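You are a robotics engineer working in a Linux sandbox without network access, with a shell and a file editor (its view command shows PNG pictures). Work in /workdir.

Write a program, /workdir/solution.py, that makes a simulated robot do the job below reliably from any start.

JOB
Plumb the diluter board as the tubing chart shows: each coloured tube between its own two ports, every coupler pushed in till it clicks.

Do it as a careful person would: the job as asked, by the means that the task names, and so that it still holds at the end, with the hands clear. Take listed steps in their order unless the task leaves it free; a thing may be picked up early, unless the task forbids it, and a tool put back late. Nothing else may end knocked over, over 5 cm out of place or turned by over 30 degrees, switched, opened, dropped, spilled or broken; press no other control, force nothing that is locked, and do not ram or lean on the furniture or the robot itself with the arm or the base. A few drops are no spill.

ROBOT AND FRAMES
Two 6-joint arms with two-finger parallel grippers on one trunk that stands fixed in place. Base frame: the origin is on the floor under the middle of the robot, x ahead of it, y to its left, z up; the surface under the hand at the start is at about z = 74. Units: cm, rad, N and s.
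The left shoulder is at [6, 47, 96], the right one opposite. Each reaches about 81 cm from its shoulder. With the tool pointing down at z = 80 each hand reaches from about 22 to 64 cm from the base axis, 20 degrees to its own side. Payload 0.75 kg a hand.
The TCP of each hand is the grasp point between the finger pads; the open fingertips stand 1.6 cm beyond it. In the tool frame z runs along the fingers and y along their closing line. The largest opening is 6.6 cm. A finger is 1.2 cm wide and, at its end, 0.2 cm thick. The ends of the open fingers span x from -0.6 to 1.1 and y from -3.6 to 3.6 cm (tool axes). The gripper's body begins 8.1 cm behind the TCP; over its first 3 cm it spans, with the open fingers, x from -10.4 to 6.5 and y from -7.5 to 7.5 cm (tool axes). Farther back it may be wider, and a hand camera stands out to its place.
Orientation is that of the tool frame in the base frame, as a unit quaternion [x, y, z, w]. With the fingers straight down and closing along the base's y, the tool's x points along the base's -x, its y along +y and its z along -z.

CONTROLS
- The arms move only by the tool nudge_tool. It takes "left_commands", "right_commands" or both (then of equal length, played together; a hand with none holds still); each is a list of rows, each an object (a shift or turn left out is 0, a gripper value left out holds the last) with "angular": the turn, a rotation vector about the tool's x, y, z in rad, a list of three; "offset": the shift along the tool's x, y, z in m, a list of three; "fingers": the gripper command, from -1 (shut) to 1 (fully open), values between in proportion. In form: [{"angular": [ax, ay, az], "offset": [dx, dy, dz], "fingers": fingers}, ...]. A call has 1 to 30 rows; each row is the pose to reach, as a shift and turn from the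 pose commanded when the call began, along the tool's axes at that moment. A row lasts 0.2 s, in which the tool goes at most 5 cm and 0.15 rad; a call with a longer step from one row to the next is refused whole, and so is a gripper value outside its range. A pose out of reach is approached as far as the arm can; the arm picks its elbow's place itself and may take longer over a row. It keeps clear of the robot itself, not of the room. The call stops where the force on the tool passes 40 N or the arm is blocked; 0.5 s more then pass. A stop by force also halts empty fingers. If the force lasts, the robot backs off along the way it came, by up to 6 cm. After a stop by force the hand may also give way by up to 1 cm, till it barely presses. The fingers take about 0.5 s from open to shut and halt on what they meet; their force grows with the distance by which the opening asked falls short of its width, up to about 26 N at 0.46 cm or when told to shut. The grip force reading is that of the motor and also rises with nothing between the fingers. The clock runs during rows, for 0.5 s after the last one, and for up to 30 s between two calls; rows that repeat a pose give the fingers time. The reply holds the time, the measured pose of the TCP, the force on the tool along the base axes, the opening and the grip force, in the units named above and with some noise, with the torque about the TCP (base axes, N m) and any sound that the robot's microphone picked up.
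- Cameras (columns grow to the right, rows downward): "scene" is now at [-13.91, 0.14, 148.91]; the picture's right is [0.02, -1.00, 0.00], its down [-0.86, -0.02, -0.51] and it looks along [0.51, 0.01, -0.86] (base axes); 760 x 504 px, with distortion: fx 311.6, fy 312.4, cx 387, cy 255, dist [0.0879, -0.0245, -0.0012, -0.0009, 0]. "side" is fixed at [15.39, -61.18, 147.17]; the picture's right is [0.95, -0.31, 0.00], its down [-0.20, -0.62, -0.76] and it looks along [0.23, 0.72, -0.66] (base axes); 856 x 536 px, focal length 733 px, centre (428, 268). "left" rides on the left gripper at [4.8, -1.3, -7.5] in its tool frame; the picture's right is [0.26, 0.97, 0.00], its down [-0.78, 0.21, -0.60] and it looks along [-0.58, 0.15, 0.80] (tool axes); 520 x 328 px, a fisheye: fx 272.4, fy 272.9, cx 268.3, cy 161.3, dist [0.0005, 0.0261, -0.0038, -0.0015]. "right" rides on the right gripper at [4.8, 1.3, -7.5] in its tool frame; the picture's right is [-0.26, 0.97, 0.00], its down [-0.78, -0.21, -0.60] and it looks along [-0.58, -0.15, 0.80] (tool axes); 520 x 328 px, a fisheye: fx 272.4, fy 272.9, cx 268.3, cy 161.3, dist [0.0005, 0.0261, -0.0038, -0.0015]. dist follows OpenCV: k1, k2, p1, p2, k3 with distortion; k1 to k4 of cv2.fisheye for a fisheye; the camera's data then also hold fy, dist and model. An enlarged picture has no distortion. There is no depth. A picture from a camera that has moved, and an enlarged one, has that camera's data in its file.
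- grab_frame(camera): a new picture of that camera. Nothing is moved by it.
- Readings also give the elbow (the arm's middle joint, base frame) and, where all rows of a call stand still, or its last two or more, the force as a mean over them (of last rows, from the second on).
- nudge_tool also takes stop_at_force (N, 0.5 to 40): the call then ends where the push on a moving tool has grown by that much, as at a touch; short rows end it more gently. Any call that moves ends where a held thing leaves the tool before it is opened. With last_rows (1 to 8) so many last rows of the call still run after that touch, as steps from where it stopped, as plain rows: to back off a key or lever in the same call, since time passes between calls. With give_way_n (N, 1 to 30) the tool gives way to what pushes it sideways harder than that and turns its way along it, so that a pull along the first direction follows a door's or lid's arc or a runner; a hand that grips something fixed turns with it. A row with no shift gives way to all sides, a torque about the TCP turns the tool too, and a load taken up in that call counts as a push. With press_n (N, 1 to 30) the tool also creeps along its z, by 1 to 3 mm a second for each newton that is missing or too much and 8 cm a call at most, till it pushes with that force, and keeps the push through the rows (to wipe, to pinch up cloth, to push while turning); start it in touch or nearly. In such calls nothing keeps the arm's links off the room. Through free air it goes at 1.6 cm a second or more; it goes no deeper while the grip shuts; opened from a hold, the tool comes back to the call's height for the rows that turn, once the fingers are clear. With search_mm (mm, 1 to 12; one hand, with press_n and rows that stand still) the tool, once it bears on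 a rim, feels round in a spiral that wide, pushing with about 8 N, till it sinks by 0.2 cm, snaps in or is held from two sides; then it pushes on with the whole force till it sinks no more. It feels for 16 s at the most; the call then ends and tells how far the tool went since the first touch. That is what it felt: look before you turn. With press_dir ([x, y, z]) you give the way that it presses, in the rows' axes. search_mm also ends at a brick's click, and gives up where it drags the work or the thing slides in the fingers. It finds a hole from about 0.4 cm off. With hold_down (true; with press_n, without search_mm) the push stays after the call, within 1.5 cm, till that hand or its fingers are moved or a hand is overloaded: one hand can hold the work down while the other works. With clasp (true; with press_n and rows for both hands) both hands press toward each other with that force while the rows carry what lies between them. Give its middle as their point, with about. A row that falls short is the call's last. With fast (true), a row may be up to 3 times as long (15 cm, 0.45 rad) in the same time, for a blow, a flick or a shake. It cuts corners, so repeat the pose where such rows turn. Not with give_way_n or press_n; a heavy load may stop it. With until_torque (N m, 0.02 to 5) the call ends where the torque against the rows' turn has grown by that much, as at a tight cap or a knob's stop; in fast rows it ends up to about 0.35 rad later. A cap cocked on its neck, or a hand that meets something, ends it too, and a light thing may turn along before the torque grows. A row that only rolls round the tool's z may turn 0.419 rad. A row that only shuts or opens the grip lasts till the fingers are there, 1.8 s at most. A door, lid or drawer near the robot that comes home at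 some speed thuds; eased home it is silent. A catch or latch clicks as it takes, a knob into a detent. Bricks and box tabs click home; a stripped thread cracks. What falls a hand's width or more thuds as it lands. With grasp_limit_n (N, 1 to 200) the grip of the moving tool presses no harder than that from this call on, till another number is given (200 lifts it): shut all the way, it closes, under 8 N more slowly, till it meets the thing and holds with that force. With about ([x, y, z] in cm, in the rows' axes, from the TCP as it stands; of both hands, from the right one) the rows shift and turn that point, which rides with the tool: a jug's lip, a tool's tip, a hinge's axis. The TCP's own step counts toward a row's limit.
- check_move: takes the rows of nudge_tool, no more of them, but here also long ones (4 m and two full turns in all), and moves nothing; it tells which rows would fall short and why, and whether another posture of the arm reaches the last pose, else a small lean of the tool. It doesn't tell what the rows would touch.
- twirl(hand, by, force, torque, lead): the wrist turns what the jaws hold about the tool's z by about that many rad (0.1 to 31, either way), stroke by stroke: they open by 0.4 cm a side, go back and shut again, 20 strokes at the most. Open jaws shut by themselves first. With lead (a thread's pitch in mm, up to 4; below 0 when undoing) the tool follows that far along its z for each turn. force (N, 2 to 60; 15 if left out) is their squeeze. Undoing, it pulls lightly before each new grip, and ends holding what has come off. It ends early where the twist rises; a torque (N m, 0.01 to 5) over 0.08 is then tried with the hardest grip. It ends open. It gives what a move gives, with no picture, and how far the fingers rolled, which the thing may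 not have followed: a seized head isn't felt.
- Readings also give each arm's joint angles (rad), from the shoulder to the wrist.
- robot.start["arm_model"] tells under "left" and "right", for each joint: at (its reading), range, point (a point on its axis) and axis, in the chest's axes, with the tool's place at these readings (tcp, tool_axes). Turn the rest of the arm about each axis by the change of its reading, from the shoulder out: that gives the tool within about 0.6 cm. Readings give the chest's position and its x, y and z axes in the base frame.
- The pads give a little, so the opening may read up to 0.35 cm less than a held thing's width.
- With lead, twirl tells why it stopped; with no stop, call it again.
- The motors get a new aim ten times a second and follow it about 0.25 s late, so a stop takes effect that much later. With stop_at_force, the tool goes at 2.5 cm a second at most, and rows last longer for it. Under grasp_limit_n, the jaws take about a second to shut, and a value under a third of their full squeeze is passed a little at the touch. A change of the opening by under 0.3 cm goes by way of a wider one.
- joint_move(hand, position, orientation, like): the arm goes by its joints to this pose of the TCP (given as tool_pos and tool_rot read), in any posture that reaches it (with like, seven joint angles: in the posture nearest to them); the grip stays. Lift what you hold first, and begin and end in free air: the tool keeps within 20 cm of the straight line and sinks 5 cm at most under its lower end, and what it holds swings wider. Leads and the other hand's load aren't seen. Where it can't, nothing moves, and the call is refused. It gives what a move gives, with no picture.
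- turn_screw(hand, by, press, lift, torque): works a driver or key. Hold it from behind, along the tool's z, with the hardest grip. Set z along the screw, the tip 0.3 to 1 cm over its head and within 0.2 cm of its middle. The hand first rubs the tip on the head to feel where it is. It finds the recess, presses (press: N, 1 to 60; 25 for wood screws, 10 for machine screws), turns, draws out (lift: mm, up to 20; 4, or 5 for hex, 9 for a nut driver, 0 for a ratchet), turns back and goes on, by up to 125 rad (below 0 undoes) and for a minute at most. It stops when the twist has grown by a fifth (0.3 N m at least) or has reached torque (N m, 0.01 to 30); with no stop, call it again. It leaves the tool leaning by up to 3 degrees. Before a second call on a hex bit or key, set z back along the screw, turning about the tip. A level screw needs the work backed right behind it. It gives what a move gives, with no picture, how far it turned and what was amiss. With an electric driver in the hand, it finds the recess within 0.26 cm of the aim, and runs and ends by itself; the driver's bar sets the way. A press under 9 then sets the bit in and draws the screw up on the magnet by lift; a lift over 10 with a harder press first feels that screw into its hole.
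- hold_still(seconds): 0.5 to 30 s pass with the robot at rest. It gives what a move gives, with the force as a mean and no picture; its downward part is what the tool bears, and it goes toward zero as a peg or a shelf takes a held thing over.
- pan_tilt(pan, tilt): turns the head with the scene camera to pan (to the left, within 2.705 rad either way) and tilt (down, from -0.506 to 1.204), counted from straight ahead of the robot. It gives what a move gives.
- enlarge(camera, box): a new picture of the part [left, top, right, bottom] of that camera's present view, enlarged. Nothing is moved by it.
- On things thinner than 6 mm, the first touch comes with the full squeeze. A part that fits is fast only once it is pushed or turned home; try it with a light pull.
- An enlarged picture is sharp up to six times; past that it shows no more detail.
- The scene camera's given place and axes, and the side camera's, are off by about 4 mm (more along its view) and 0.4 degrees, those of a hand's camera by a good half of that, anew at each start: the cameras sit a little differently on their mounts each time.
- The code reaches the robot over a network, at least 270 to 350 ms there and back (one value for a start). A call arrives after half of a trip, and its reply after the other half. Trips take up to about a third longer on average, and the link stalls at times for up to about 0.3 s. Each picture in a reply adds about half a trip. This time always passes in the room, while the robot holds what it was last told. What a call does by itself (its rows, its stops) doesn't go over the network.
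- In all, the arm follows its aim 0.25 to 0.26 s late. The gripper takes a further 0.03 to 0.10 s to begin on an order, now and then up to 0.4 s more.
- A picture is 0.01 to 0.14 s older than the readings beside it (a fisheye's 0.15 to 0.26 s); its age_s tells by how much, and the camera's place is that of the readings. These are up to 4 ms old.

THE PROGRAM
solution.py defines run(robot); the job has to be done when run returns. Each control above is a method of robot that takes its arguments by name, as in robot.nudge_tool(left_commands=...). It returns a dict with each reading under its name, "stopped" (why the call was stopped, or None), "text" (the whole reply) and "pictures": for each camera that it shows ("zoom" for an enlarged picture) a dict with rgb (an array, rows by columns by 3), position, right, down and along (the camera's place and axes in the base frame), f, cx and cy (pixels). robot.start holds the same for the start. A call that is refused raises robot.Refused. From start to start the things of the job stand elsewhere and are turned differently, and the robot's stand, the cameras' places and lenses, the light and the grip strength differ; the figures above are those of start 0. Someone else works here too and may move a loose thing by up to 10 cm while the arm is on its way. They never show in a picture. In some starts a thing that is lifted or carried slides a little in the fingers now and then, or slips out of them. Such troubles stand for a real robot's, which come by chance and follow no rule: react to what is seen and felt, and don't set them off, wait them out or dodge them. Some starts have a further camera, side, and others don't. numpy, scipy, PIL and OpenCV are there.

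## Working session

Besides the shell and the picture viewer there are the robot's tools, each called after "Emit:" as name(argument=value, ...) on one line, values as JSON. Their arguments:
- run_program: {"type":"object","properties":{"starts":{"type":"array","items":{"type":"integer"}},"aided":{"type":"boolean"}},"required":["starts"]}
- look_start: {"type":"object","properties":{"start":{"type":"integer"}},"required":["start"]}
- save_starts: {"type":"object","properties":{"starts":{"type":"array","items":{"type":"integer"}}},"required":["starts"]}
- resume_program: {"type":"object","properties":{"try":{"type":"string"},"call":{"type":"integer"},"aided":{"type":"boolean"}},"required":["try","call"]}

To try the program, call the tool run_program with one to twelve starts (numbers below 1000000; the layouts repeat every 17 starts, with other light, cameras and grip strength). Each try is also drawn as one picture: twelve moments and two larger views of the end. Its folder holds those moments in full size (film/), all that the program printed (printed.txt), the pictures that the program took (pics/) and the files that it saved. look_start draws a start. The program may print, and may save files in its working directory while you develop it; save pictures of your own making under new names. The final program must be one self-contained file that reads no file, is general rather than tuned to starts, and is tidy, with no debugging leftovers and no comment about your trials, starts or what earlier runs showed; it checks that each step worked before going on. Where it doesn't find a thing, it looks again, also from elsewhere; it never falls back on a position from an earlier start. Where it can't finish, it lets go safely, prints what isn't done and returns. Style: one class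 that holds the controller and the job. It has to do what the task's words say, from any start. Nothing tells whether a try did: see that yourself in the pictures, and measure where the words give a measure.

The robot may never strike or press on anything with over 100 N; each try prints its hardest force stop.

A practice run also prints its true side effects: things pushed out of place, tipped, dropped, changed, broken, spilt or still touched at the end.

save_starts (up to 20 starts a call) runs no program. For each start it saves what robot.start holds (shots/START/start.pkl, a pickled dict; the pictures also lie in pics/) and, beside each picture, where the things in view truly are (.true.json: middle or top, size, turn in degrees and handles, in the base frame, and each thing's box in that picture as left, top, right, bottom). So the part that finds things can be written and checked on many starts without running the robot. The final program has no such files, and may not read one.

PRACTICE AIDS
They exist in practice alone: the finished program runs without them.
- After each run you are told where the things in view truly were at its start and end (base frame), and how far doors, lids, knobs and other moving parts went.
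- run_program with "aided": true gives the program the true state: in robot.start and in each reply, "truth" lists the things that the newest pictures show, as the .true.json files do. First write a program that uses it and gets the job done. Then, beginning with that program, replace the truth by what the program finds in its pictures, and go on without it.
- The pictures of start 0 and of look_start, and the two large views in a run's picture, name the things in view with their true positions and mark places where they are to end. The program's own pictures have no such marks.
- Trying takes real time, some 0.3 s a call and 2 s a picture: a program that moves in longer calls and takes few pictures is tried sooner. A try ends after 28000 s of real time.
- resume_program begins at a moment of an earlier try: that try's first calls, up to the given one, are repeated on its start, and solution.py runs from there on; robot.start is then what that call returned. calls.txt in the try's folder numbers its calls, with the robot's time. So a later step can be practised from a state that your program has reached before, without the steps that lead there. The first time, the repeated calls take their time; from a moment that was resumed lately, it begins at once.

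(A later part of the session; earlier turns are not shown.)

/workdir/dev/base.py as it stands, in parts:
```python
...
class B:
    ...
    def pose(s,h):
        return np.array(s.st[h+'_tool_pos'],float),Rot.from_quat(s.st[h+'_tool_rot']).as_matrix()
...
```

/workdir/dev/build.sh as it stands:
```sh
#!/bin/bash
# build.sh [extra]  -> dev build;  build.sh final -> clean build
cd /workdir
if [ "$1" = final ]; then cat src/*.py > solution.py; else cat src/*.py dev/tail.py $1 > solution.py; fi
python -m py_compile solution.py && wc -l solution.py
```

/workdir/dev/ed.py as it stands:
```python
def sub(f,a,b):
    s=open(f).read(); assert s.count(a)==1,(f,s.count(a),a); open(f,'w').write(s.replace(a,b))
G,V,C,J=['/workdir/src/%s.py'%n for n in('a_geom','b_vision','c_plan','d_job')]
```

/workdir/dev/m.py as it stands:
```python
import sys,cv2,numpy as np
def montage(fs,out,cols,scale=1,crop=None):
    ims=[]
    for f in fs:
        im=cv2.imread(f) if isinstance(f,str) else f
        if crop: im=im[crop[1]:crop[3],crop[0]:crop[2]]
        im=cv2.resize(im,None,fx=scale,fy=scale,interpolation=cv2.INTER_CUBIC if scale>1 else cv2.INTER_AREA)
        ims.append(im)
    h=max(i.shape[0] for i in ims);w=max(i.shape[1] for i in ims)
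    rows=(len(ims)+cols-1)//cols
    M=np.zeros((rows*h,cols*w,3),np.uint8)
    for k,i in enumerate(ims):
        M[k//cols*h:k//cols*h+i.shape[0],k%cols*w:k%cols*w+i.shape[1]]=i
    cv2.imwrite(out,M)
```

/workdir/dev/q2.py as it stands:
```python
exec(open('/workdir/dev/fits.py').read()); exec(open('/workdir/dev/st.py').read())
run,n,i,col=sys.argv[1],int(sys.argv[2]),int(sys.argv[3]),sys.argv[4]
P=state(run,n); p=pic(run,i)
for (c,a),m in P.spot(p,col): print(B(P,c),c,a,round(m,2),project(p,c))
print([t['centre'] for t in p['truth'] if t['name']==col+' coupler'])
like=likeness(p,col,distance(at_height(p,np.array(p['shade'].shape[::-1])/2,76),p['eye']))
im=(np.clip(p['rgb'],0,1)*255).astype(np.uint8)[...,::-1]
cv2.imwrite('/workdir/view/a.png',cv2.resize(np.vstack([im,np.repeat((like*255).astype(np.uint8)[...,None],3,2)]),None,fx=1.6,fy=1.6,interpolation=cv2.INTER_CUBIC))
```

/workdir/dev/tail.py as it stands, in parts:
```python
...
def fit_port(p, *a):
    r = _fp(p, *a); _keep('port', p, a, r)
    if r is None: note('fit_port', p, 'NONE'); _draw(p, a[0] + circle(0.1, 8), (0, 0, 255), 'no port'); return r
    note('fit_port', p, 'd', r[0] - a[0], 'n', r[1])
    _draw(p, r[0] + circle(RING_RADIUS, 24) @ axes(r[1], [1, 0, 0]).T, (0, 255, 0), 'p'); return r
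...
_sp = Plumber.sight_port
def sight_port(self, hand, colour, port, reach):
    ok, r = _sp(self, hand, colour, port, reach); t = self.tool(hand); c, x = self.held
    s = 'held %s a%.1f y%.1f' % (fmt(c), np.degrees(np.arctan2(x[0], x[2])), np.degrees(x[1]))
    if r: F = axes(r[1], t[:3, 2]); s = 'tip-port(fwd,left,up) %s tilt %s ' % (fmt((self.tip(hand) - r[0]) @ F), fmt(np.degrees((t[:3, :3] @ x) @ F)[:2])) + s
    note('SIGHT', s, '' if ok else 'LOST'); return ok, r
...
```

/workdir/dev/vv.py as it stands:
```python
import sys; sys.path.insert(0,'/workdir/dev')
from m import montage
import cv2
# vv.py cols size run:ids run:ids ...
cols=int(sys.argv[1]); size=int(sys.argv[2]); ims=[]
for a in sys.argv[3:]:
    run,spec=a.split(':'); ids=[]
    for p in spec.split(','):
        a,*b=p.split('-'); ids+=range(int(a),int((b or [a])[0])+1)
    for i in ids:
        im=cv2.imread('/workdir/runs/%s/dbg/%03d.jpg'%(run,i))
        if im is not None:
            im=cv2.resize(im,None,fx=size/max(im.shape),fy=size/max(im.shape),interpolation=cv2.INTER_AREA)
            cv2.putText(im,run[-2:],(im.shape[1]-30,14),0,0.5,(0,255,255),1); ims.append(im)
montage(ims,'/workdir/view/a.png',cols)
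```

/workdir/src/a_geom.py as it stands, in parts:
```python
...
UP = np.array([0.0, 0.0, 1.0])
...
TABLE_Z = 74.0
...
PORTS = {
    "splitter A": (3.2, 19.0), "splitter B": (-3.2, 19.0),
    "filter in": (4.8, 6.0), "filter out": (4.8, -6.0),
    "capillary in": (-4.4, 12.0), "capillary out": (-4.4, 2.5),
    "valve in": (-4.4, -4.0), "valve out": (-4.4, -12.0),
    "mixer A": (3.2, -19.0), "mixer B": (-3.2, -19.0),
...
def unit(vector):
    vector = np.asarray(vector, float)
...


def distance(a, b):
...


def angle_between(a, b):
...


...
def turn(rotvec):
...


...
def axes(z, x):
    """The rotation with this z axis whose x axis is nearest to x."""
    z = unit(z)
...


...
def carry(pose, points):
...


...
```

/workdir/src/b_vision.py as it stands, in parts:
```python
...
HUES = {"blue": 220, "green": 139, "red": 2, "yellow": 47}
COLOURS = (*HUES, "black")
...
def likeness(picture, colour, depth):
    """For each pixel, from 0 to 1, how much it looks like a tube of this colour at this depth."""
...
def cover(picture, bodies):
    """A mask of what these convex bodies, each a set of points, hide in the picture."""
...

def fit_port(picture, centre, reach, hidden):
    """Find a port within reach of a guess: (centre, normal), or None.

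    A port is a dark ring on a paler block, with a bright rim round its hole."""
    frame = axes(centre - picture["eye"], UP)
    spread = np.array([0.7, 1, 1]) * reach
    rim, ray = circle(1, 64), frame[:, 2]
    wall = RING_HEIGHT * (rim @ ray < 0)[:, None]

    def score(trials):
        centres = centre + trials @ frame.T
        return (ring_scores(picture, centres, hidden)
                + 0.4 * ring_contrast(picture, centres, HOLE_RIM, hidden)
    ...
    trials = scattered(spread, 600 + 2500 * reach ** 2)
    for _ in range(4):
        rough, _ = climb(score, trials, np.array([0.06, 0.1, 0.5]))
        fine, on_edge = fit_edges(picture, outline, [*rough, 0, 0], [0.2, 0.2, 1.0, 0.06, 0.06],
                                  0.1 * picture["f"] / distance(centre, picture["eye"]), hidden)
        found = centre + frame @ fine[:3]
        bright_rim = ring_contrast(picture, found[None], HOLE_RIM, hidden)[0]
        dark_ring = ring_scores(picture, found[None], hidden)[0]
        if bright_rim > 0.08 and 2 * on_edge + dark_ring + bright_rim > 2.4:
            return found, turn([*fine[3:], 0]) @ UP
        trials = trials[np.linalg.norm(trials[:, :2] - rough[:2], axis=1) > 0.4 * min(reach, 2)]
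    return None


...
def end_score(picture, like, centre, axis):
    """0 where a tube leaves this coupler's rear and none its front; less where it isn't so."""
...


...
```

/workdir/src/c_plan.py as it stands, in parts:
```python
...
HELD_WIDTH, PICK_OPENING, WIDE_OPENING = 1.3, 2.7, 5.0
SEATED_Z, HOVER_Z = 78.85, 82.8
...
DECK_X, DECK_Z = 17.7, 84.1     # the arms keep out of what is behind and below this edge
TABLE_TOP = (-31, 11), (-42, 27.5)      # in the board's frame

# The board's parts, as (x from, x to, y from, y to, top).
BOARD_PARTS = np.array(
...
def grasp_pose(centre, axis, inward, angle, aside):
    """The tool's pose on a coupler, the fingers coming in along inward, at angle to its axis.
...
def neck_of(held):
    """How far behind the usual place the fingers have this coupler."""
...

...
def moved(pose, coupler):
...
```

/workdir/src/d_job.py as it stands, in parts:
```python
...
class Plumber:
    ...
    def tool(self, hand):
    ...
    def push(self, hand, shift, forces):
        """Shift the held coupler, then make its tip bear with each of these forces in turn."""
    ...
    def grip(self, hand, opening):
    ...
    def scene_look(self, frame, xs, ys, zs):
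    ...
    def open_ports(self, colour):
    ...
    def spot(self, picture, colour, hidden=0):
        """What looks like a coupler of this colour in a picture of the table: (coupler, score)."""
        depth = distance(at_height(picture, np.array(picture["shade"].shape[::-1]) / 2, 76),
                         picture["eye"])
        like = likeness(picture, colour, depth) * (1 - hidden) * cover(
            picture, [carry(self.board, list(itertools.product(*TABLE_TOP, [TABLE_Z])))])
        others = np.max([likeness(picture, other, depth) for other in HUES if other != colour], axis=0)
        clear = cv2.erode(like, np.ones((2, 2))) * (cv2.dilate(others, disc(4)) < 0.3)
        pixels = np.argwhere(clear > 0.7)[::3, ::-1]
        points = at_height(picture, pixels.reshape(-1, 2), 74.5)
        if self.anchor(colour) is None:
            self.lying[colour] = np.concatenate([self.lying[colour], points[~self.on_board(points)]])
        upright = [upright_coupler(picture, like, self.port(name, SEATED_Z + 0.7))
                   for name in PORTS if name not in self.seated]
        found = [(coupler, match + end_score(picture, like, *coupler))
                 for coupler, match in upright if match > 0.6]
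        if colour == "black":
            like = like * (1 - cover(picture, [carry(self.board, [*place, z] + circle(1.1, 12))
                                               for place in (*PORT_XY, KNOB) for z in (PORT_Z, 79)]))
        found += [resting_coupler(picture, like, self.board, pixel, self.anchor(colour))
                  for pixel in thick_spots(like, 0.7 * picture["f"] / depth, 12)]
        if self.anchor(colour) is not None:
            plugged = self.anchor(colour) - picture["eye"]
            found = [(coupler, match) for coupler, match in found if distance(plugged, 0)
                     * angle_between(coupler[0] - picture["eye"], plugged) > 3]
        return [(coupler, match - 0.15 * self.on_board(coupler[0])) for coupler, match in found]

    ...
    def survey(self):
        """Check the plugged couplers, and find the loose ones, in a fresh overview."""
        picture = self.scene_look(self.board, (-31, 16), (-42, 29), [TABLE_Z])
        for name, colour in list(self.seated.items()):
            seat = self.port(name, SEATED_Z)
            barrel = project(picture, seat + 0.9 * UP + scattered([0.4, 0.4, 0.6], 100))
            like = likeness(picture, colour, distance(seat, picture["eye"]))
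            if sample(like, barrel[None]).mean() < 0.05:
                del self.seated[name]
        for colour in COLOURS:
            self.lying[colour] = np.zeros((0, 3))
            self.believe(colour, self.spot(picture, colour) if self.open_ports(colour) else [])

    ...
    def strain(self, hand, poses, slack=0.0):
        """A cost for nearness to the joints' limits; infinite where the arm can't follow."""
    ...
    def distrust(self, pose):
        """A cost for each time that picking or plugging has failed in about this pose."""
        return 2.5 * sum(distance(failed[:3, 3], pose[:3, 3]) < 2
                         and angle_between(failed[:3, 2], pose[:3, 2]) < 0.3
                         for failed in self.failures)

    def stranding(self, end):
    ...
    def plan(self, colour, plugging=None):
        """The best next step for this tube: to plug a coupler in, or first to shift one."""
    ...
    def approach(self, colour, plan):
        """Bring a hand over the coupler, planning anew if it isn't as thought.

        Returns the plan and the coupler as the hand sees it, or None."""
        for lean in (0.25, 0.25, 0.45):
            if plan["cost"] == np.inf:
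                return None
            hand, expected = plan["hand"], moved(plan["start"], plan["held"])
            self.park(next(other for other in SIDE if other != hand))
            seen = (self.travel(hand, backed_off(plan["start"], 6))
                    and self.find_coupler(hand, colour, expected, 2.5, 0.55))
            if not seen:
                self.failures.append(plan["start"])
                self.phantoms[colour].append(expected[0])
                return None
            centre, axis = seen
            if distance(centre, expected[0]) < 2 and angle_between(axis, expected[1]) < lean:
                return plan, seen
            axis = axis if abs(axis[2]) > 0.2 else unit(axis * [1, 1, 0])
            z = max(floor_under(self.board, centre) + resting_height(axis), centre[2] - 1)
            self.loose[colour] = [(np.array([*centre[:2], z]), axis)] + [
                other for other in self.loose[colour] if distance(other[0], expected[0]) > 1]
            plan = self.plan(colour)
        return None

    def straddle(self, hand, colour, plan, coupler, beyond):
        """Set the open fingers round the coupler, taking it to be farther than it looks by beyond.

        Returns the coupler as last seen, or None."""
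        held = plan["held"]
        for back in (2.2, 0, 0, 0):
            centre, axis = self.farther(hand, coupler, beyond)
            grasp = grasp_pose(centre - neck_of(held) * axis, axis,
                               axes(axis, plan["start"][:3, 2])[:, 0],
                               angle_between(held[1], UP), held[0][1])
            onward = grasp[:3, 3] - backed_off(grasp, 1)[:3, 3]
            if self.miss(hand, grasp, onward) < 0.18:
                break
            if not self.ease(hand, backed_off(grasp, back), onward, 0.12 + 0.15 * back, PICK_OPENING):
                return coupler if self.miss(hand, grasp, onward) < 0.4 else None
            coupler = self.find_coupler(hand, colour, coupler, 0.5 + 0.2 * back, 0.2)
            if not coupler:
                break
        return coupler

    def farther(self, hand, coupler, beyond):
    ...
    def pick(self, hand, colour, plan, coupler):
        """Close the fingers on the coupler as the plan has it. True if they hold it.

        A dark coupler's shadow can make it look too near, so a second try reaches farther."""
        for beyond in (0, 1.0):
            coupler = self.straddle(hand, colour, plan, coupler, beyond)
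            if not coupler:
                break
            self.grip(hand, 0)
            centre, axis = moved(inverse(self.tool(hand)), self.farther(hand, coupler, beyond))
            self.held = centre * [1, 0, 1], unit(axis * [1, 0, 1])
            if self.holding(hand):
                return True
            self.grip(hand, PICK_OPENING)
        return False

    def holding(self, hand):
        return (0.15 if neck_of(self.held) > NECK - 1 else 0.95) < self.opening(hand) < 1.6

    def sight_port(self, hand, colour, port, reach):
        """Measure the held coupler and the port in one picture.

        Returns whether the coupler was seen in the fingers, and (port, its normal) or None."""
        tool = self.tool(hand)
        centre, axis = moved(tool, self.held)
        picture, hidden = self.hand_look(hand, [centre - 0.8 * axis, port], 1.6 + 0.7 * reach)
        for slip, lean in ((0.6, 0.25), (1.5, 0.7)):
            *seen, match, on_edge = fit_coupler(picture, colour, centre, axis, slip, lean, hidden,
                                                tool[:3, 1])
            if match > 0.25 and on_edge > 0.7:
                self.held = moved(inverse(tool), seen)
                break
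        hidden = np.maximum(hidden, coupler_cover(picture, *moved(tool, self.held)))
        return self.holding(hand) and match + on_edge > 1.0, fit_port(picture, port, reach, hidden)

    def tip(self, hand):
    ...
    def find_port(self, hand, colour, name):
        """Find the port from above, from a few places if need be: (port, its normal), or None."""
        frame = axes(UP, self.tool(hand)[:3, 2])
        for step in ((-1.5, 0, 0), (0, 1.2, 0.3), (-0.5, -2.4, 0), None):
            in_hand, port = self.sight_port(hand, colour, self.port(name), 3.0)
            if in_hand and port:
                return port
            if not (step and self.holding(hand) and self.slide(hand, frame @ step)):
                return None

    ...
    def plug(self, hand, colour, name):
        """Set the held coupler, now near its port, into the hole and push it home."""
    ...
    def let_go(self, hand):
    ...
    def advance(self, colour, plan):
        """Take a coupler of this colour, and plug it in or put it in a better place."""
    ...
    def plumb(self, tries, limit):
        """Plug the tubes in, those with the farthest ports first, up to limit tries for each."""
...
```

```bash
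cd /workdir; cp -r src src_v6; cat > /tmp/e1.py <<'E'
exec(open('/workdir/dev/ed.py').read())
sub(V,'''def fit_port(picture, centre, reach, hidden):
    """Find a port within reach of a guess: (centre, normal), or None.

    A port is a dark ring on a paler block, with a bright rim round its hole."""
''','''def fit_port(picture, centre, reach, hidden, neighbours=()):
    """Find a port within reach of a guess: (centre, normal), or None.

    A port is a dark ring on a paler block, with a bright rim round its hole. A ring that
    could as well be one of the neighbours is passed over."""
''')
sub(V,'''        if bright_rim > 0.08 and 2 * on_edge + dark_ring + bright_rim > 2.4:
            return found, turn([*fine[3:], 0]) @ UP
''','''        leeway = min([reach + 1.5] + [distance(found[:2], other[:2]) - 1 for other in neighbours])
        if (bright_rim > 0.08 and 2 * on_edge + dark_ring + bright_rim > 2.4
                and distance(found[:2], centre[:2]) < leeway):
            return found, turn([*fine[3:], 0]) @ UP
''')
sub(J,'def sight_port(self, hand, colour, port, reach):','def sight_port(self, hand, colour, port, reach, neighbours=()):')
sub(J,'''        return self.holding(hand) and match + on_edge > 1.0, fit_port(picture, port, reach, hidden)
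''','''        return (self.holding(hand) and match + on_edge > 1.0,
                fit_port(picture, port, reach, hidden, neighbours))
''')
sub(J,'''        for step in ((-1.5, 0, 0), (0, 1.2, 0.3), (-0.5, -2.4, 0), None):
            in_hand, port = self.sight_port(hand, colour, self.port(name), 3.0)
''','''        neighbours = [self.port(other) for other in PORTS if other not in (name, *self.seated)]
        for step in ((-1.5, 0, 0), (-0.5, 1.2, 0.3), (-0.5, -2.4, 0), None):
            in_hand, port = self.sight_port(hand, colour, self.port(name), 3.0, neighbours)
''')
sub(J,'''        for lean in (0.25, 0.25, 0.45):
''','''        for leeway, lean in ((2, 0.25), (3, 0.3), (5, 0.5)):
''')
sub(J,'if distance(centre, expected[0]) < 2 and angle_between(axis, expected[1]) < lean:','if distance(centre, expected[0]) < leeway and angle_between(axis, expected[1]) < lean:')
sub(J,'''        held = plan["held"]
        for back in (2.2, 0, 0, 0):
            centre, axis = self.farther(hand, coupler, beyond)
            grasp = grasp_pose(centre - neck_of(held) * axis, axis,
                               axes(axis, plan["start"][:3, 2])[:, 0],
                               angle_between(held[1], UP), held[0][1])
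            onward''','''        for back in (2.2, 0, 0, 0):
            grasp = self.regrasp(hand, plan, *self.farther(hand, coupler, beyond))
            onward''')
sub(J,'''    def straddle(self,''','''    def regrasp(self, hand, plan, centre, axis):
        """The planned grasp, moved onto this coupler and turned with it as far as the arm can."""
        held, planned = plan["held"], moved(plan["start"], plan["held"])[1]
        for share in (0, 0.35, 0.7, 1):
            aim = unit(axis + share * (planned - axis))
            grasp = grasp_pose(centre - neck_of(held) * axis, aim, axes(aim, plan["start"][:3, 2])[:, 0],
                               angle_between(held[1], UP), held[0][1])
            if self.strain(hand, [grasp], slack=0.04) < np.inf:
                break
        return grasp

    def straddle(self,''')
sub(J,'''        """A cost for each time that picking or plugging has failed in about this pose."""
        return 2.5 * sum(distance(failed[:3, 3], pose[:3, 3]) < 2
                         and angle_between(failed[:3, 2], pose[:3, 2]) < 0.3
                         for failed in self.failures)
''','''        """A cost that grows each time that picking or plugging fails in about this pose."""
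        return 2.5 * sum(distance(failed[:3, 3], pose[:3, 3]) < 2
                         and angle_between(failed[:3, 2], pose[:3, 2]) < 0.3
                         for failed in self.failures) ** 2
''')
sub(C,'''TABLE_TOP = (-31, 11), (-42, 27.5)      # in the board's frame
''','''TABLE_TOP = (-31, 11), (-42, 27.5)      # in the board's frame
OVERHANG = (-33, 11), (-42, 38)         # where a coloured end may hang; black is lost on the floor
''')
sub(J,'''        like = likeness(picture, colour, depth) * (1 - hidden) * cover(
            picture, [carry(self.board, list(itertools.product(*TABLE_TOP, [TABLE_Z])))])
''','''        field = itertools.product(*(OVERHANG if colour in HUES else TABLE_TOP), [TABLE_Z])
        like = likeness(picture, colour, depth) * (1 - hidden)
        like *= cover(picture, [carry(self.board, list(field))])
''')
sub(J,'picture = self.scene_look(self.board, (-31, 16), (-42, 29), [TABLE_Z])','picture = self.scene_look(self.board, (-31, 16), (-42, 31), [TABLE_Z])')
sub('/workdir/dev/tail.py','''def sight_port(self, hand, colour, port, reach):
    ok, r = _sp(self, hand, colour, port, reach);''','''def sight_port(self, hand, colour, port, *a):
    ok, r = _sp(self, hand, colour, port, *a);''')
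E
python /tmp/e1.py; cat dev/env.py; dev/build.sh; python dev/q2.py 020_start6 319 96 red;  python dev/q2.py 020_start4 430 131 red; cat dev/fits.py
```

```text
import sys,glob,time,pickle; sys.path.insert(0,'/workdir/dev')
for f in sorted(glob.glob('/workdir/src/*.py')): exec(compile(open(f).read(),f,'exec'))
from logs import *
from m import montage
np.set_printoptions(precision=2, suppress=True, linewidth=200)
def T(s,h): return pose_of(s[h+'_tool_pos'],Rotation.from_quat(s[h+'_tool_rot']).as_matrix())
def bgr(p): return np.ascontiguousarray((np.clip(p['rgb']/max(0.3,np.percentile(p['rgb'],99)),0,1)**0.85*255).astype(np.uint8)[...,::-1])
def dots(im,p,P,c=(255,0,255),r=1):
    for u in project(p,np.reshape(P,(-1,3))): cv2.circle(im,tuple(np.round(u*16).astype(int)),int(r*16),c,-1,cv2.LINE_AA,4)
1781 solution.py
[-5.95 28.15 75.73] [44.74 34.15 75.73] [-0.09  0.56 -0.82] 0.91 [ 63.77 204.76]
[ 2.73 22.   76.47] [53.43 28.   76.47] [ 0.4   0.64 -0.65] 0.1 [133.24 141.17]
[ 4.51 17.96 76.05] [55.21 23.96 76.05] [ 0.67  0.59 -0.45] 0.01 [171.27 132.26]
[-0.76 27.32 75.57] [49.93 33.32 75.57] [ 0.22  0.63 -0.75] 0.22 [ 82.41 169.37]
[[44.9, 34.0, 75.9], [46.6, 18.0, 78.7]]
[-4.82 11.97 79.27] [45.38 13.22 79.27] [-0. -0. -1.] 0.65 [202.86 176.07]
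[-3.29 12.31 77.12] [46.91 13.56 77.12] [-0.26 -0.09 -0.96] 0.67 [203.25 177.74]
[-11.88  -1.38  75.75] [38.33 -0.14 75.75] [-0.37 -0.41 -0.84] 0.91 [327.56 249.36]
[-3.32  2.86 76.83] [46.89  4.11 76.83] [-0.05 -0.57 -0.82] 0.08 [288.99 179.52]
[-7.27  0.86 76.93] [42.94  2.1  76.93] [-0.14 -0.47 -0.87] 0.11 [306.65 207.47]
[ 1.2   6.13 76.83] [51.41  7.38 76.83] [ 0.29 -0.49 -0.82] 0.02 [261.45 148.73]
[[46.6, 13.1, 78.7], [38.9, -0.3, 75.9]]
exec(open('/workdir/dev/j1.py').read().split("if __name__")[0])
def pic(run,i):
    lens,png,place,cast,truth,rd,drift,board=pickle.load(open('/workdir/runs/%s/dbg/%03d.pkl'%(run,i),'rb'))
    p=develop(dict(lens,rgb=cv2.imdecode(png,1)),place,cast); p.update(id=i,truth=truth,rd=rd,drift=drift,board=board); return p
def fits(run):
    f=open('/workdir/runs/%s/dbg/fits.pkl'%run,'rb')
    while True:
        try: name,i,a,r=pickle.load(f)
        except EOFError: return
        a=[cv2.imdecode(x,0).astype(np.float32)/255 if isinstance(x,np.ndarray) and x.dtype==np.uint8 else x for x in a]
        yield name,i,a,r
def toolof(p):
    h=min(SIDE,key=lambda h:distance(p['rd'][h+'_tool_pos'],p['eye'])); return h,shifted(T(p['rd'],h),-p['drift'][h])
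def crop(im,p,P,half,scale):
    u=project(p,P); M=np.float32([[scale,0,half*scale-u[0]*scale],[0,scale,half*scale-u[1]*scale]])
    return cv2.warpAffine(im,M,(2*half*scale,2*half*scale),flags=cv2.INTER_CUBIC),M
```

```bash
cd /workdir; cat > /tmp/e2.py <<'E'
exec(open('/workdir/dev/ed.py').read())
sub(J,'''        found = [(coupler, match + end_score(picture, like, *coupler))
''','''        found = [(coupler, match + 0.1 + end_score(picture, like, *coupler))
''')
sub(J,'''            if self.holding(hand):
                return True
            self.grip(hand, PICK_OPENING)
        return False
''','''            if self.holding(hand):
                self.draw_out(hand)
                return True
            self.grip(hand, PICK_OPENING)
        return False

    def draw_out(self, hand):
        """If the held coupler stands in a port, pull it straight up: its catch may have taken."""
        centre, axis = moved(self.tool(hand), self.held)
        if axis[2] < -0.9 and min(distance(centre, self.port(name, SEATED_Z)) for name in PORTS) < 2.5:
            self.push(hand, -axis, [-force * axis for force in (6, 12, 18, 24, 24)])
''')
E
python /tmp/e2.py
cat > dev/r1.py <<'E'
RESUME=('020_start6',319)
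def DEV_RUN(P):
    tries = dict.fromkeys(COLOURS, 0); P.plumb(tries, 4)
E
dev/build.sh dev/r1.py; sed -n 315,322p runs/020_start6/calls.txt | cut -c1-150
```

```text
1791 solution.py
315 691.9 s nudge_tool
316 693.9 s nudge_tool
317 695.6 s nudge_tool
318 702.6 s nudge_tool
319 704.4 s nudge_tool
320 704.8 s enlarge
321 706.6 s joint_move
322 711.3 s nudge_tool
```

```bash
cd /workdir; cat > dev/r1.py <<'E'
_RS=[('020_start6',319,704.4),('020_start10',126,294.4),('020_start10',481,1216.3),('020_start4',382,942.0),('020_start4',430,1024.5)]
_run0=run
def run(robot):
    global RESUME
    RESUME=min(_RS,key=lambda r:abs(r[2]-robot.start['t']))[:2]
    _run0(robot)
def DEV_RUN(P):
    if RESUME[1]==382:
        P.plug('left','red','splitter B'); P.let_go('left'); return
    if RESUME[1]==126:
        P.survey(); P.advance('green',P.plan('green')); return
    if RESUME[1]==430:
        P.survey(); P.loose['red']=sorted(P.loose['red'],key=lambda c:-c[0][2])[:1]; P.advance('red',P.plan('red')); return
    tries = dict.fromkeys(COLOURS, 0); P.chart={c:n for c,n in P.chart.items()}
    col='red' if RESUME[0]=='020_start6' else 'green'
    for k in range(4):
        P.survey()
        if not P.open_ports(col): break
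        P.advance(col,P.plan(col))
E
dev/build.sh dev/r1.py
```

```text
1807 solution.py
```

Emit:
resume_program(try="020_start6", call=319, aided=true)

```text
start 6: the program ran to its end; ended at 764 s after 30 calls; force stops 0; side effects: none; picture: runs/021_start6/film.png
truly, at the start (base frame, cm): black tube middle [22.7, -1.5, 74.3]; black coupler middle [22.3, 17.4, 74.7], turned 1.0 degrees; black coupler middle [22.8, -20.6, 74.7], turned 1.0 degrees; blue tube middle [28.1, 1.5, 74.3]; blue coupler middle [26.2, 16.4, 74.7], turned 6.0 degrees; blue coupler middle [29.6, -13.4, 74.7], turned 6.0 degrees; green tube middle [32.4, 15.4, 74.4]; green coupler middle [33.3, 28.8, 74.7], turned -4.0 degrees; green coupler middle [31.3, 1.9, 74.7], turned -4.0 degrees; red tube middle [36.6, 0.4, 74.4]; red coupler middle [36.4, 12.9, 74.7], turned 0.0 degrees; red coupler middle [36.6, -12.1, 74.7], turned 0.0 degrees; yellow tube middle [39.0, 16.2, 74.4]; yellow coupler middle [39.5, 28.7, 74.7], turned -2.0 degrees; yellow coupler middle [38.4, 3.7, 74.7], turned -2.0 degrees; crusted mirror middle [52.5, -35.0, 76.0], turned -90.0 degrees
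truly, at the end (base frame, cm): black tube middle [50.8, -1.9, 87.2]; black coupler middle [46.6, 8.5, 78.7], turned 58.0 degrees; black coupler middle [54.2, -13.0, 78.7], turned -75.0 degrees; blue tube middle [55.0, 18.2, 86.4]; blue coupler middle [54.2, 25.0, 78.7], turned -68.0 degrees; blue coupler middle [55.7, 12.0, 78.7], turned -147.0 degrees; green tube middle [51.6, 0.9, 85.9]; green coupler middle [46.6, 2.0, 78.7], turned -65.0 degrees; green coupler middle [55.8, 0.0, 78.7], turned -100.0 degrees; red tube middle [47.6, 22.1, 85.5]; red coupler middle [47.8, 25.0, 78.7], turned -10.0 degrees; red coupler middle [46.6, 18.0, 78.7], turned -117.0 degrees; yellow tube middle [39.2, 16.2, 74.4]; yellow coupler middle [39.5, 28.7, 74.7], turned -2.0 degrees; yellow coupler middle [38.4, 3.7, 74.7], turned -4.0 degrees; thumb nut middle [41.7, -47.8, 82.8], turned -90.0 degrees
t=764 calls=349 pics=10
```

Emit:
resume_program(try="020_start10", call=481, aided=true)

```text
start 10: the program ran to its end; ended at 1563 s after 77 calls; force stops 4, the hardest at 43 N; side effects: none; picture: runs/022_start10/film.png
truly, at the start (base frame, cm): black tube middle [28.1, -2.3, 74.3]; black coupler middle [28.2, 16.7, 74.7], turned -1.0 degrees; black coupler middle [27.7, -21.3, 74.7], turned -1.0 degrees; blue tube middle [32.4, 2.4, 74.3]; blue coupler middle [32.6, 17.4, 74.7], turned -1.0 degrees; blue coupler middle [32.0, -12.6, 74.7], turned -1.0 degrees; green tube middle [39.5, 10.6, 74.4]; green coupler middle [41.3, 24.0, 74.7], turned -8.0 degrees; green coupler middle [37.4, -2.7, 74.7], turned -8.0 degrees; red tube middle [40.2, -7.5, 74.4]; red coupler middle [40.6, 4.9, 74.7], turned -2.0 degrees; red coupler middle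 [39.7, -20.0, 74.7], turned -2.0 degrees; yellow tube middle [44.6, 2.7, 74.4]; yellow coupler middle [44.7, 15.2, 74.7], turned 0.0 degrees; yellow coupler middle [44.5, -9.8, 74.7], turned 0.0 degrees
truly, at the end (base frame, cm): black tube middle [55.5, -7.0, 87.3]; black coupler middle [51.6, 3.5, 78.7], turned -9.0 degrees; black coupler middle [59.2, -18.0, 78.7], turned -92.0 degrees; blue tube middle [58.5, 12.8, 83.6]; blue coupler middle [59.2, 20.0, 78.7], turned -55.0 degrees; blue coupler middle [60.8, 7.0, 78.7], turned 165.0 degrees; green tube middle [51.0, 5.5, 83.5]; green coupler middle [50.0, 15.6, 77.2], turned -69.0 degrees; green coupler middle [51.6, -3.0, 78.7], turned -51.0 degrees; red tube middle [52.6, 16.0, 85.5]; red coupler middle [52.8, 20.0, 78.7], turned -65.0 degrees; red coupler middle [51.6, 13.0, 78.7], turned -139.0 degrees; yellow tube middle [52.5, -14.0, 85.5]; yellow coupler middle [51.6, -11.0, 78.7], turned 6.0 degrees; yellow coupler middle [52.8, -18.0, 78.7], turned -74.0 degrees; thumb nut middle [46.7, -52.8, 82.8], turned -90.0 degrees
t=1563 calls=558 pics=20
```

Emit:
resume_program(try="020_start10", call=126, aided=true)

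```text
start 10: the program ran to its end; ended at 345 s after 20 calls; force stops 0; side effects: none; picture: runs/023_start10/film.png
truly, at the start (base frame, cm): black tube middle [28.1, -2.3, 74.3]; black coupler middle [28.2, 16.7, 74.7], turned -1.0 degrees; black coupler middle [27.7, -21.3, 74.7], turned -1.0 degrees; blue tube middle [32.4, 2.4, 74.3]; blue coupler middle [32.6, 17.4, 74.7], turned -1.0 degrees; blue coupler middle [32.0, -12.6, 74.7], turned -1.0 degrees; green tube middle [39.5, 10.6, 74.4]; green coupler middle [41.3, 24.0, 74.7], turned -8.0 degrees; green coupler middle [37.4, -2.7, 74.7], turned -8.0 degrees; red tube middle [40.2, -7.5, 74.4]; red coupler middle [40.6, 4.9, 74.7], turned -2.0 degrees; red coupler middle [39.7, -20.0, 74.7], turned -2.0 degrees; yellow tube middle [44.6, 2.7, 74.4]; yellow coupler middle [44.7, 15.2, 74.7], turned 0.0 degrees; yellow coupler middle [44.5, -9.8, 74.7], turned 0.0 degrees
truly, at the end (base frame, cm): black tube middle [28.1, -2.3, 74.3]; black coupler middle [28.2, 16.7, 74.7], turned -1.0 degrees; black coupler middle [27.7, -21.3, 74.7], turned -1.0 degrees; blue tube middle [58.5, 12.8, 83.6]; blue coupler middle [59.2, 20.0, 78.7], turned -55.0 degrees; blue coupler middle [60.8, 7.0, 78.7], turned 165.0 degrees; green tube middle [42.1, 10.5, 74.7]; green coupler middle [37.2, 22.8, 74.7], turned -138.0 degrees; green coupler middle [45.8, -2.5, 74.7], turned 16.0 degrees; red tube middle [40.3, -7.5, 74.4]; red coupler middle [40.6, 4.9, 74.7], turned -2.0 degrees; red coupler middle [39.7, -20.0, 74.7], turned -3.0 degrees; yellow tube middle [44.5, 2.7, 74.4]; yellow coupler middle [44.7, 15.2, 74.7], turned 1.0 degrees; yellow coupler middle [43.7, -9.7, 74.7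], turned -4.0 degrees; thumb nut middle [46.7, -52.8, 82.8], turned -90.0 degrees
t=344 calls=146 pics=6
```

Emit:
resume_program(try="020_start4", call=382, aided=true)

```text
start 4: the program ran to its end; ended at 970 s after 18 calls; force stops 0; side effects: none; picture: runs/024_start4/film.png
truly, at the start (base frame, cm): black tube middle [23.4, -1.1, 74.3]; black coupler middle [23.7, 17.9, 74.7], turned -1.0 degrees; black coupler middle [22.8, -20.1, 74.7], turned -1.0 degrees; blue tube middle [29.0, -3.4, 74.3]; blue coupler middle [27.3, 11.5, 74.7], turned 6.0 degrees; blue coupler middle [30.5, -18.4, 74.7], turned 6.0 degrees; green tube middle [30.2, 5.9, 74.4]; green coupler middle [28.0, 19.2, 74.7], turned 9.0 degrees; green coupler middle [32.1, -7.5, 74.7], turned 9.0 degrees; red tube middle [36.5, -5.4, 74.4]; red coupler middle [35.4, 7.1, 74.7], turned 5.0 degrees; red coupler middle [37.5, -17.8, 74.7], turned 5.0 degrees; yellow tube middle [40.1, 8.3, 74.4]; yellow coupler middle [41.4, 20.8, 74.7], turned -7.0 degrees; yellow coupler middle [38.6, -4.1, 74.7], turned -7.0 degrees; tubing chart middle [70.1, -10.0, 87.3], turned -90.0 degrees
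truly, at the end (base frame, cm): black tube middle [50.8, -7.3, 87.2]; black coupler middle [46.6, 3.5, 78.7], turned 31.0 degrees; black coupler middle [54.2, -18.0, 78.7], turned 174.0 degrees; blue tube middle [55.0, 13.2, 86.4]; blue coupler middle [54.2, 20.0, 78.7], turned -60.0 degrees; blue coupler middle [55.8, 7.0, 78.7], turned -174.0 degrees; green tube middle [52.0, -4.6, 85.7]; green coupler middle [55.8, -5.0, 78.7], turned -25.0 degrees; green coupler middle [46.6, -3.0, 78.7], turned -71.0 degrees; red tube middle [45.4, 12.8, 81.9]; red coupler middle [47.8, 20.0, 78.7], turned -81.0 degrees; red coupler middle [41.6, 3.6, 75.6], turned -79.0 degrees; yellow tube middle [40.4, 8.3, 74.4]; yellow coupler middle [41.5, 20.8, 74.7], turned -3.0 degrees; yellow coupler middle [38.6, -4.0, 74.7], turned -9.0 degrees; thumb nut middle [41.7, -52.8, 82.8], turned -90.0 degrees
t=970 calls=400 pics=6
```

Emit:
resume_program(try="020_start4", call=430, aided=true)

```text
start 4: the program ran to its end; ended at 1025 s after 1 calls; force stops 0; side effects: none; picture: runs/025_start4/film.png
truly, at the start (base frame, cm): black tube middle [23.4, -1.1, 74.3]; black coupler middle [23.7, 17.9, 74.7], turned -1.0 degrees; black coupler middle [22.8, -20.1, 74.7], turned -1.0 degrees; blue tube middle [29.0, -3.4, 74.3]; blue coupler middle [27.3, 11.5, 74.7], turned 6.0 degrees; blue coupler middle [30.5, -18.4, 74.7], turned 6.0 degrees; green tube middle [30.2, 5.9, 74.4]; green coupler middle [28.0, 19.2, 74.7], turned 9.0 degrees; green coupler middle [32.1, -7.5, 74.7], turned 9.0 degrees; red tube middle [36.5, -5.4, 74.4]; red coupler middle [35.4, 7.1, 74.7], turned 5.0 degrees; red coupler middle [37.5, -17.8, 74.7], turned 5.0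 degrees; yellow tube middle [40.1, 8.3, 74.4]; yellow coupler middle [41.4, 20.8, 74.7], turned -7.0 degrees; yellow coupler middle [38.6, -4.1, 74.7], turned -7.0 degrees; tubing chart middle [70.1, -10.0, 87.3], turned -90.0 degrees
truly, at the end (base frame, cm): black tube middle [50.8, -7.3, 87.2]; black coupler middle [46.6, 3.5, 78.7], turned 31.0 degrees; black coupler middle [54.2, -18.0, 78.7], turned 174.0 degrees; blue tube middle [55.1, 13.1, 86.4]; blue coupler middle [54.2, 20.0, 78.7], turned -58.0 degrees; blue coupler middle [55.8, 7.0, 78.7], turned -173.0 degrees; green tube middle [52.0, -4.6, 85.7]; green coupler middle [55.8, -5.0, 78.7], turned -25.0 degrees; green coupler middle [46.6, -3.0, 78.7], turned -71.0 degrees; red tube middle [43.8, 6.8, 82.8]; red coupler middle [46.6, 13.1, 78.7], turned -80.0 degrees; red coupler middle [38.9, -0.3, 75.9], turned -95.0 degrees; yellow tube middle [40.4, 8.3, 74.4]; yellow coupler middle [41.5, 20.8, 74.7], turned -3.0 degrees; yellow coupler middle [38.6, -4.0, 74.7], turned -9.0 degrees; thumb nut middle [41.7, -52.8, 82.8], turned -90.0 degrees
solution.py:38: RuntimeWarning: invalid value encountered in divide
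  return vector / np.linalg.norm(vector, axis=-1, keepdims=True)
crowding(hand, poses, PICK_OPENING, tubes)
            ~~~~~~~~~~~~~^^^^^^^^^^^^^^^^^^^^^^^^^^^^^^^^^^
  File "solution.py", line 1196, in crowding
    near = gripper_tree(opening).query([carry(inverse(pose), tubes) for pose in poses],
           ~~~~~~~~~~~~~~~~~~~~~~~~~~~^^^^^^^^^^^^^^^^^^^^^^^^^^^^^^^^^^^^^^^^^^^^^^^^^
                                       distance_upper_bound=3)[0]
                                       ^^^^^^^^^^^^^^^^^^^^^^^
  File "scipy/spatial/_ckdtree.pyx", line 794, in scipy.spatial._ckdtree.cKDTree.query
ValueError: 'x' must be finite, check for nan or inf values

t=1024 calls=431 pics=1
```

```bash
cd /workdir; python dev/s.py 021,022,023,024; grep -A22 Traceback runs/025_start4/trace.txt | cut -c1-160 | tail -16; python dev/s.py 022_start10 1216 1340 | cut -c1-180 | head -70
```

```text
===== 021_start6
704 #320 red 0.4 l a52 -6,28>splitter B h-80: L H [snap]
763.7 END 8 seated
===== 022_start10
1216 #482 green 38.5 l a52 -9,13>-22,-4 h-0: putdown
1330 #505 green 50.5 l a70 -5,15>-22,-4 h-0: [stopped in row 7 (left hand): the force on the tool passed its limit a] PICK-FAIL
1436 #528 green 48.7 l a70 -5,15>-22,-4 h-0: [stopped in row 6 (left hand): the force on the tool passed its limit a] PICK-FAIL
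1500 #544 green 48.5 l a70 -6,15>-22,-4 h-0: [stopped in row 7 (left hand): the force on the tool passed its limit a] PICK-FAIL
1562.9 END 9 seated
===== 023_start10
294 #127 green 13.3 l a52 -17,22>valve in h-20: [stopped in row 3 (left hand): the held thing left the tool stopped in ] DELIVER-FAIL
344.5 END 2 seated
===== 024_start4
 L H [snap]
969.5 END 7 seated
  File "solution.py", line 1396, in plan
    plans = [plugging or self.plan_plugging(colour, self.loose[colour])]
                         ~~~~~~~~~~~~~~~~~~^^^^^^^^^^^^^^^^^^^^^^^^^^^^
  File "solution.py", line 1376, in plan_plugging
    options += [dict(option, cost=option["cost"] + cost) for option in self.deliveries(
                                                                       ~~~~~~~~~~~~~~~^
        hand, colour, grasp, moved(inverse(grasp), coupler), other)]
        ^^^^^^^^^^^^^^^^^^^^^^^^^^^^^^^^^^^^^^^^^^^^^^^^^^^^^^^^^^^
  File "solution.py", line 1291, in deliveries
    for cost, final in self.pluggings(hand, colour, name, held, routes[0][2]):
                       ~~~~~~~~~~~~~~^^^^^^^^^^^^^^^^^^^^^^^^^^^^^^^^^^^^^^^^
  File "solution.py", line 1257, in pluggings
    cost += self.crowding(hand, poses, PICK_OPENING, tubes)
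            ~~~~~~~~~~~~~^^^^^^^^^^^^^^^^^^^^^^^^^^^^^^^^^^
  File "solution.py", line 1196, in crowding
    near = gripper_tree(opening).query([carry(inverse(pose), tubes) for pose in poses],
===== 022_start10
1216.3 #482 seen green pic1 [47.36 13.72 76.05] [-0.06 0.21 -0.98] true-seen [-0.26 -0.02 0.05]
1216.3 #482 > advance green PLAN 38.5 l a52 -9,13>-22,-4 h-0
1216.3 #482 > approach green PLAN 38.5 l a52 -9,13>-22,-4 h-0
1235.9 #484 drive l 30 to [43.57 13.75 82.78] err [-0.11 -0.07 0.06] dq (3, -1, -3, 14, 3, -14) w 4.99 F (-3, 4, 2) 
1235.9 #485 fit_coupler pic2 green at [45.57 11.60 76.61] d [-1.79 -2.11 0.56] ax [-0.23 0.24 -0.94] deg 10.29 m 0.99 0.98
1255.8 #486 drive l 30 to [28.00 45.00 102.00] err [0.02 -0.08 0.12] dq (1, -4, -1, 3, -2, 2) w 4.99 F (4, -2, 1) 
1263.8 #488 drive r 27 to [42.62 9.47 82.78] err [-0.07 0.14 0.31] dq (2, -4, -1, 1, 0, 1) w 4.97 F (-6, -9, 3) 
1263.8 #489 fit_coupler pic3 green at [46.29 14.96 76.38] d [0.72 3.35 0.40] ax [-0.24 0.14 -0.96] deg 5.75 m 0.72 1.00
1283.0 #490 drive r 27 to [28.00 -45.00 102.00] err [-0.06 0.07 0.19] dq (-1, -8, 0, 5, 0, 2) w 4.97 F (5, 1, 1) 
1293.4 #493 drive l 38 to [42.25 15.79 82.21] err [-0.30 0.12 -0.21] dq (2, -2, 9, -4, -4, 3) w 4.99 F (-2, 2, 2) 
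1293.4 #494 fit_coupler pic4 green at [44.66 11.47 76.19] d [-1.63 -3.48 0.18] ax [-0.25 0.25 -0.94] deg 6.28 m 0.97 1.00
1293.4 #494 < approach (PLAN 37.0 l a70 -10,14>-22,-4 h-0, ([44.66 11.47 76.19], [-0.25 0.25 -0.94])) 
1293.4 #494 > pick left green PLAN 37.0 l a70 -10,14>-22,-4 h-0 ([44.66 11.47 76.19], [-0.25 0.25 -0.94])
1297.4 #495 drive l 9 to [42.92 11.67 79.40] err [-0.03 -0.05 0.01] dq (1, 0, -1, 2, 0, 3) w 2.68 F (-2, 4, 2) 
1297.4 #496 fit_coupler pic5 green at [45.02 11.49 76.34] d [0.36 0.02 0.15] ax [-0.24 0.24 -0.94] deg 0.97 m 0.93 0.95
1300.3 #497 drive l 7 to [44.51 11.44 77.75] err [-0.05 -0.12 0.05] dq (1, -1, 0, -5, -3, 4) w 2.68 F (-3, 3, 3) 
1302.4 #498 drive l 6 to [44.51 11.44 77.75] err [-0.04 0.02 -0.00] dq (1, -1, 0, 8, 0, -5) w 2.68 F (-3, 3, 3) 
1302.4 #499 fit_coupler pic6 green at [44.98 11.55 76.27] d [-0.04 0.06 -0.08] ax [-0.24 0.24 -0.94] deg 0.15 m 0.88 0.88
1304.5 #500 grip l 0 -> 1.35 33.10
1304.5 #500 < pick True 
1304.5 #500 > put_down left green [51.31 4.91 101.11]
1320.6 #501 drive l 18 to [34.33 -2.98 77.64] err [-0.03 -0.04 0.32] dq (1, -6, 2, 0, 2, -1) w 1.35 F (-3, 8, 3) 
1320.6 #501 < put_down None 
1320.6 #501 > let_go left
1322.0 #502 grip l 2.70 -> 2.76 0.10
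1324.0 #503 drive l 5 to [32.13 -3.08 82.20] err [-0.09 0.01 -0.12] dq (1, 2, -1, 4, 1, 5) w 2.76 F (2, -9, -4) 
1324.0 #503 < let_go None 
1330.4 #504 drive l 28 to [28.00 45.00 102.00] err [-0.03 -0.12 0.10] dq (4, -7, 2, 1, -3, 6) w 5.04 F (5, -1, 0) 
1330.4 #504 < advance None 
1330.4 #505 seen green pic7 [50.46 15.65 76.93] [0.01 0.49 -0.87] true-seen [-0.46 -0.05 0.27]
1330.4 #505 > advance green PLAN 50.5 l a70 -5,15>-22,-4 h-0
1330.4 #505 > approach green PLAN 50.5 l a70 -5,15>-22,-4 h-0
```

```bash
cd /workdir; python dev/s.py 023_start10 294 345 | cut -c1-190 | tail -32; python dev/vv.py 3 500 023_start10:2-6
```

```text
294.4 #127 seen yellow pic1 [43.75 -9.43 74.74] [-0.03 -1.00 -0.00] true-seen [-0.05 -0.27 -0.04]
294.4 #127 seen black pic1 [28.30 16.61 74.74] [0.00 1.00 -0.00] true-seen [-0.10 0.09 -0.04]
294.4 #127 seen black pic1 [27.81 -20.62 74.74] [-0.02 -1.00 -0.00] true-seen [-0.11 -0.68 -0.04]
294.4 #127 > advance green PLAN 13.3 l a52 -17,22>valve in h-20
294.4 #127 > approach green PLAN 13.3 l a52 -17,22>valve in h-20
313.1 #129 drive l 27 to [40.22 19.10 81.18] err [0.00 0.04 -0.20] dq (0, 3, 2, -2, -4, 1) w 5.02 F (-7, 6, 2) 
313.1 #130 fit_coupler pic2 green at [38.16 22.96 74.31] d [-0.32 0.08 -0.43] ax [-0.51 0.85 0.10] deg 8.58 m 1.00 0.86
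313.1 #130 < approach (PLAN 13.3 l a52 -17,22>valve in h-20, ([38.16 22.96 74.31], [-0.51 0.85 0.10])) 
313.1 #130 > pick left green PLAN 13.3 l a52 -17,22>valve in h-20 ([38.16 22.96 74.31], [-0.51 0.85 0.10])
317.5 #131 drive l 9 to [39.42 20.50 77.18] err [-0.13 -0.04 -0.32] dq (2, 4, 3, 2, -6, 4) w 2.73 F (7, -7, -3) 
317.5 #132 fit_coupler pic3 green at [37.89 22.80 74.46] d [-0.27 -0.16 0.15] ax [-0.51 0.81 0.28] deg 10.70 m 1.00 0.95
320.5 #133 drive l 7 to [38.69 21.25 75.25] err [0.55 -0.30 1.07] dq (-3, -19, -12, -3, 7, 1) w 2.73 F (4, -5, 7) 
322.6 #134 drive l 6 to [38.69 21.25 75.25] err [0.51 -0.33 1.02] dq (-4, -20, -11, 2, 5, 4) w 2.73 F (5, -4, 13) 
322.6 #135 fit_coupler pic4 green at [37.80 22.75 74.51] d [-0.09 -0.04 0.05] ax [-0.51 0.83 0.21] deg 4.10 m 0.99 0.93
325.5 #136 drive l 6 to [38.65 21.20 75.26] err [0.36 -0.49 1.41] dq (1, -28, -7, 2, 10, -10) w 2.73 F (-2, 0, 18) 
325.5 #137 fit_coupler pic5 green at [37.83 22.81 74.40] d [0.03 0.06 -0.12] ax [-0.51 0.82 0.28] deg 3.79 m 1.00 0.91
328.3 #138 drive l 6 to [38.63 21.26 75.19] err [0.55 -0.37 0.99] dq (-2, -20, -9, -1, 1, 14) w 2.73 F (5, -5, 12) 
330.3 #139 drive l 6 to [38.63 21.26 75.19] err [0.56 -0.36 0.99] dq (-3, -20, -10, 0, 2, 11) w 2.73 F (7, -6, 13) 
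330.3 #140 fit_coupler pic6 green at [37.80 22.78 74.45] d [-0.03 -0.04 0.05] ax [-0.51 0.82 0.28] deg 0.16 m 0.98 0.91
332.2 #141 grip l 0 -> 0.99 32.90
332.2 #141 < pick True 
332.2 #141 > deliver left green [46.03 -2.39 74.74]
333.9 #142 !! stopped in row 3 (left hand): the held thing left the tool stopped in row 3 (left hand): the held thing left the tool
333.9 #142 drive l 35 to [47.69 -1.58 84.42] err [-8.73 22.79 -6.93] dq (-245, 283, -439, 1253, 1337, -2140) w 0.00 F (-7, 6, 3) STOPPED
333.9 #142 < deliver False 
333.9 #142 > let_go left
335.1 #143 grip l 2.70 -> 2.70 0.10
337.8 #145 drive l 4 to [40.35 18.44 81.03] err [-0.06 0.01 -0.22] dq (1, 1, 6, 2, -6, 3) w 2.70 F (-8, 8, 2) 
337.8 #145 < let_go None 
344.5 #146 drive l 29 to [28.00 45.00 102.00] err [-0.08 -0.02 0.20] dq (-2, -9, 0, 3, 0, 0) w 4.99 F (4, -1, 2) 
344.5 #146 < advance None 
344.5 #146 END seated {splitter A:blue, filter in:blue}
```

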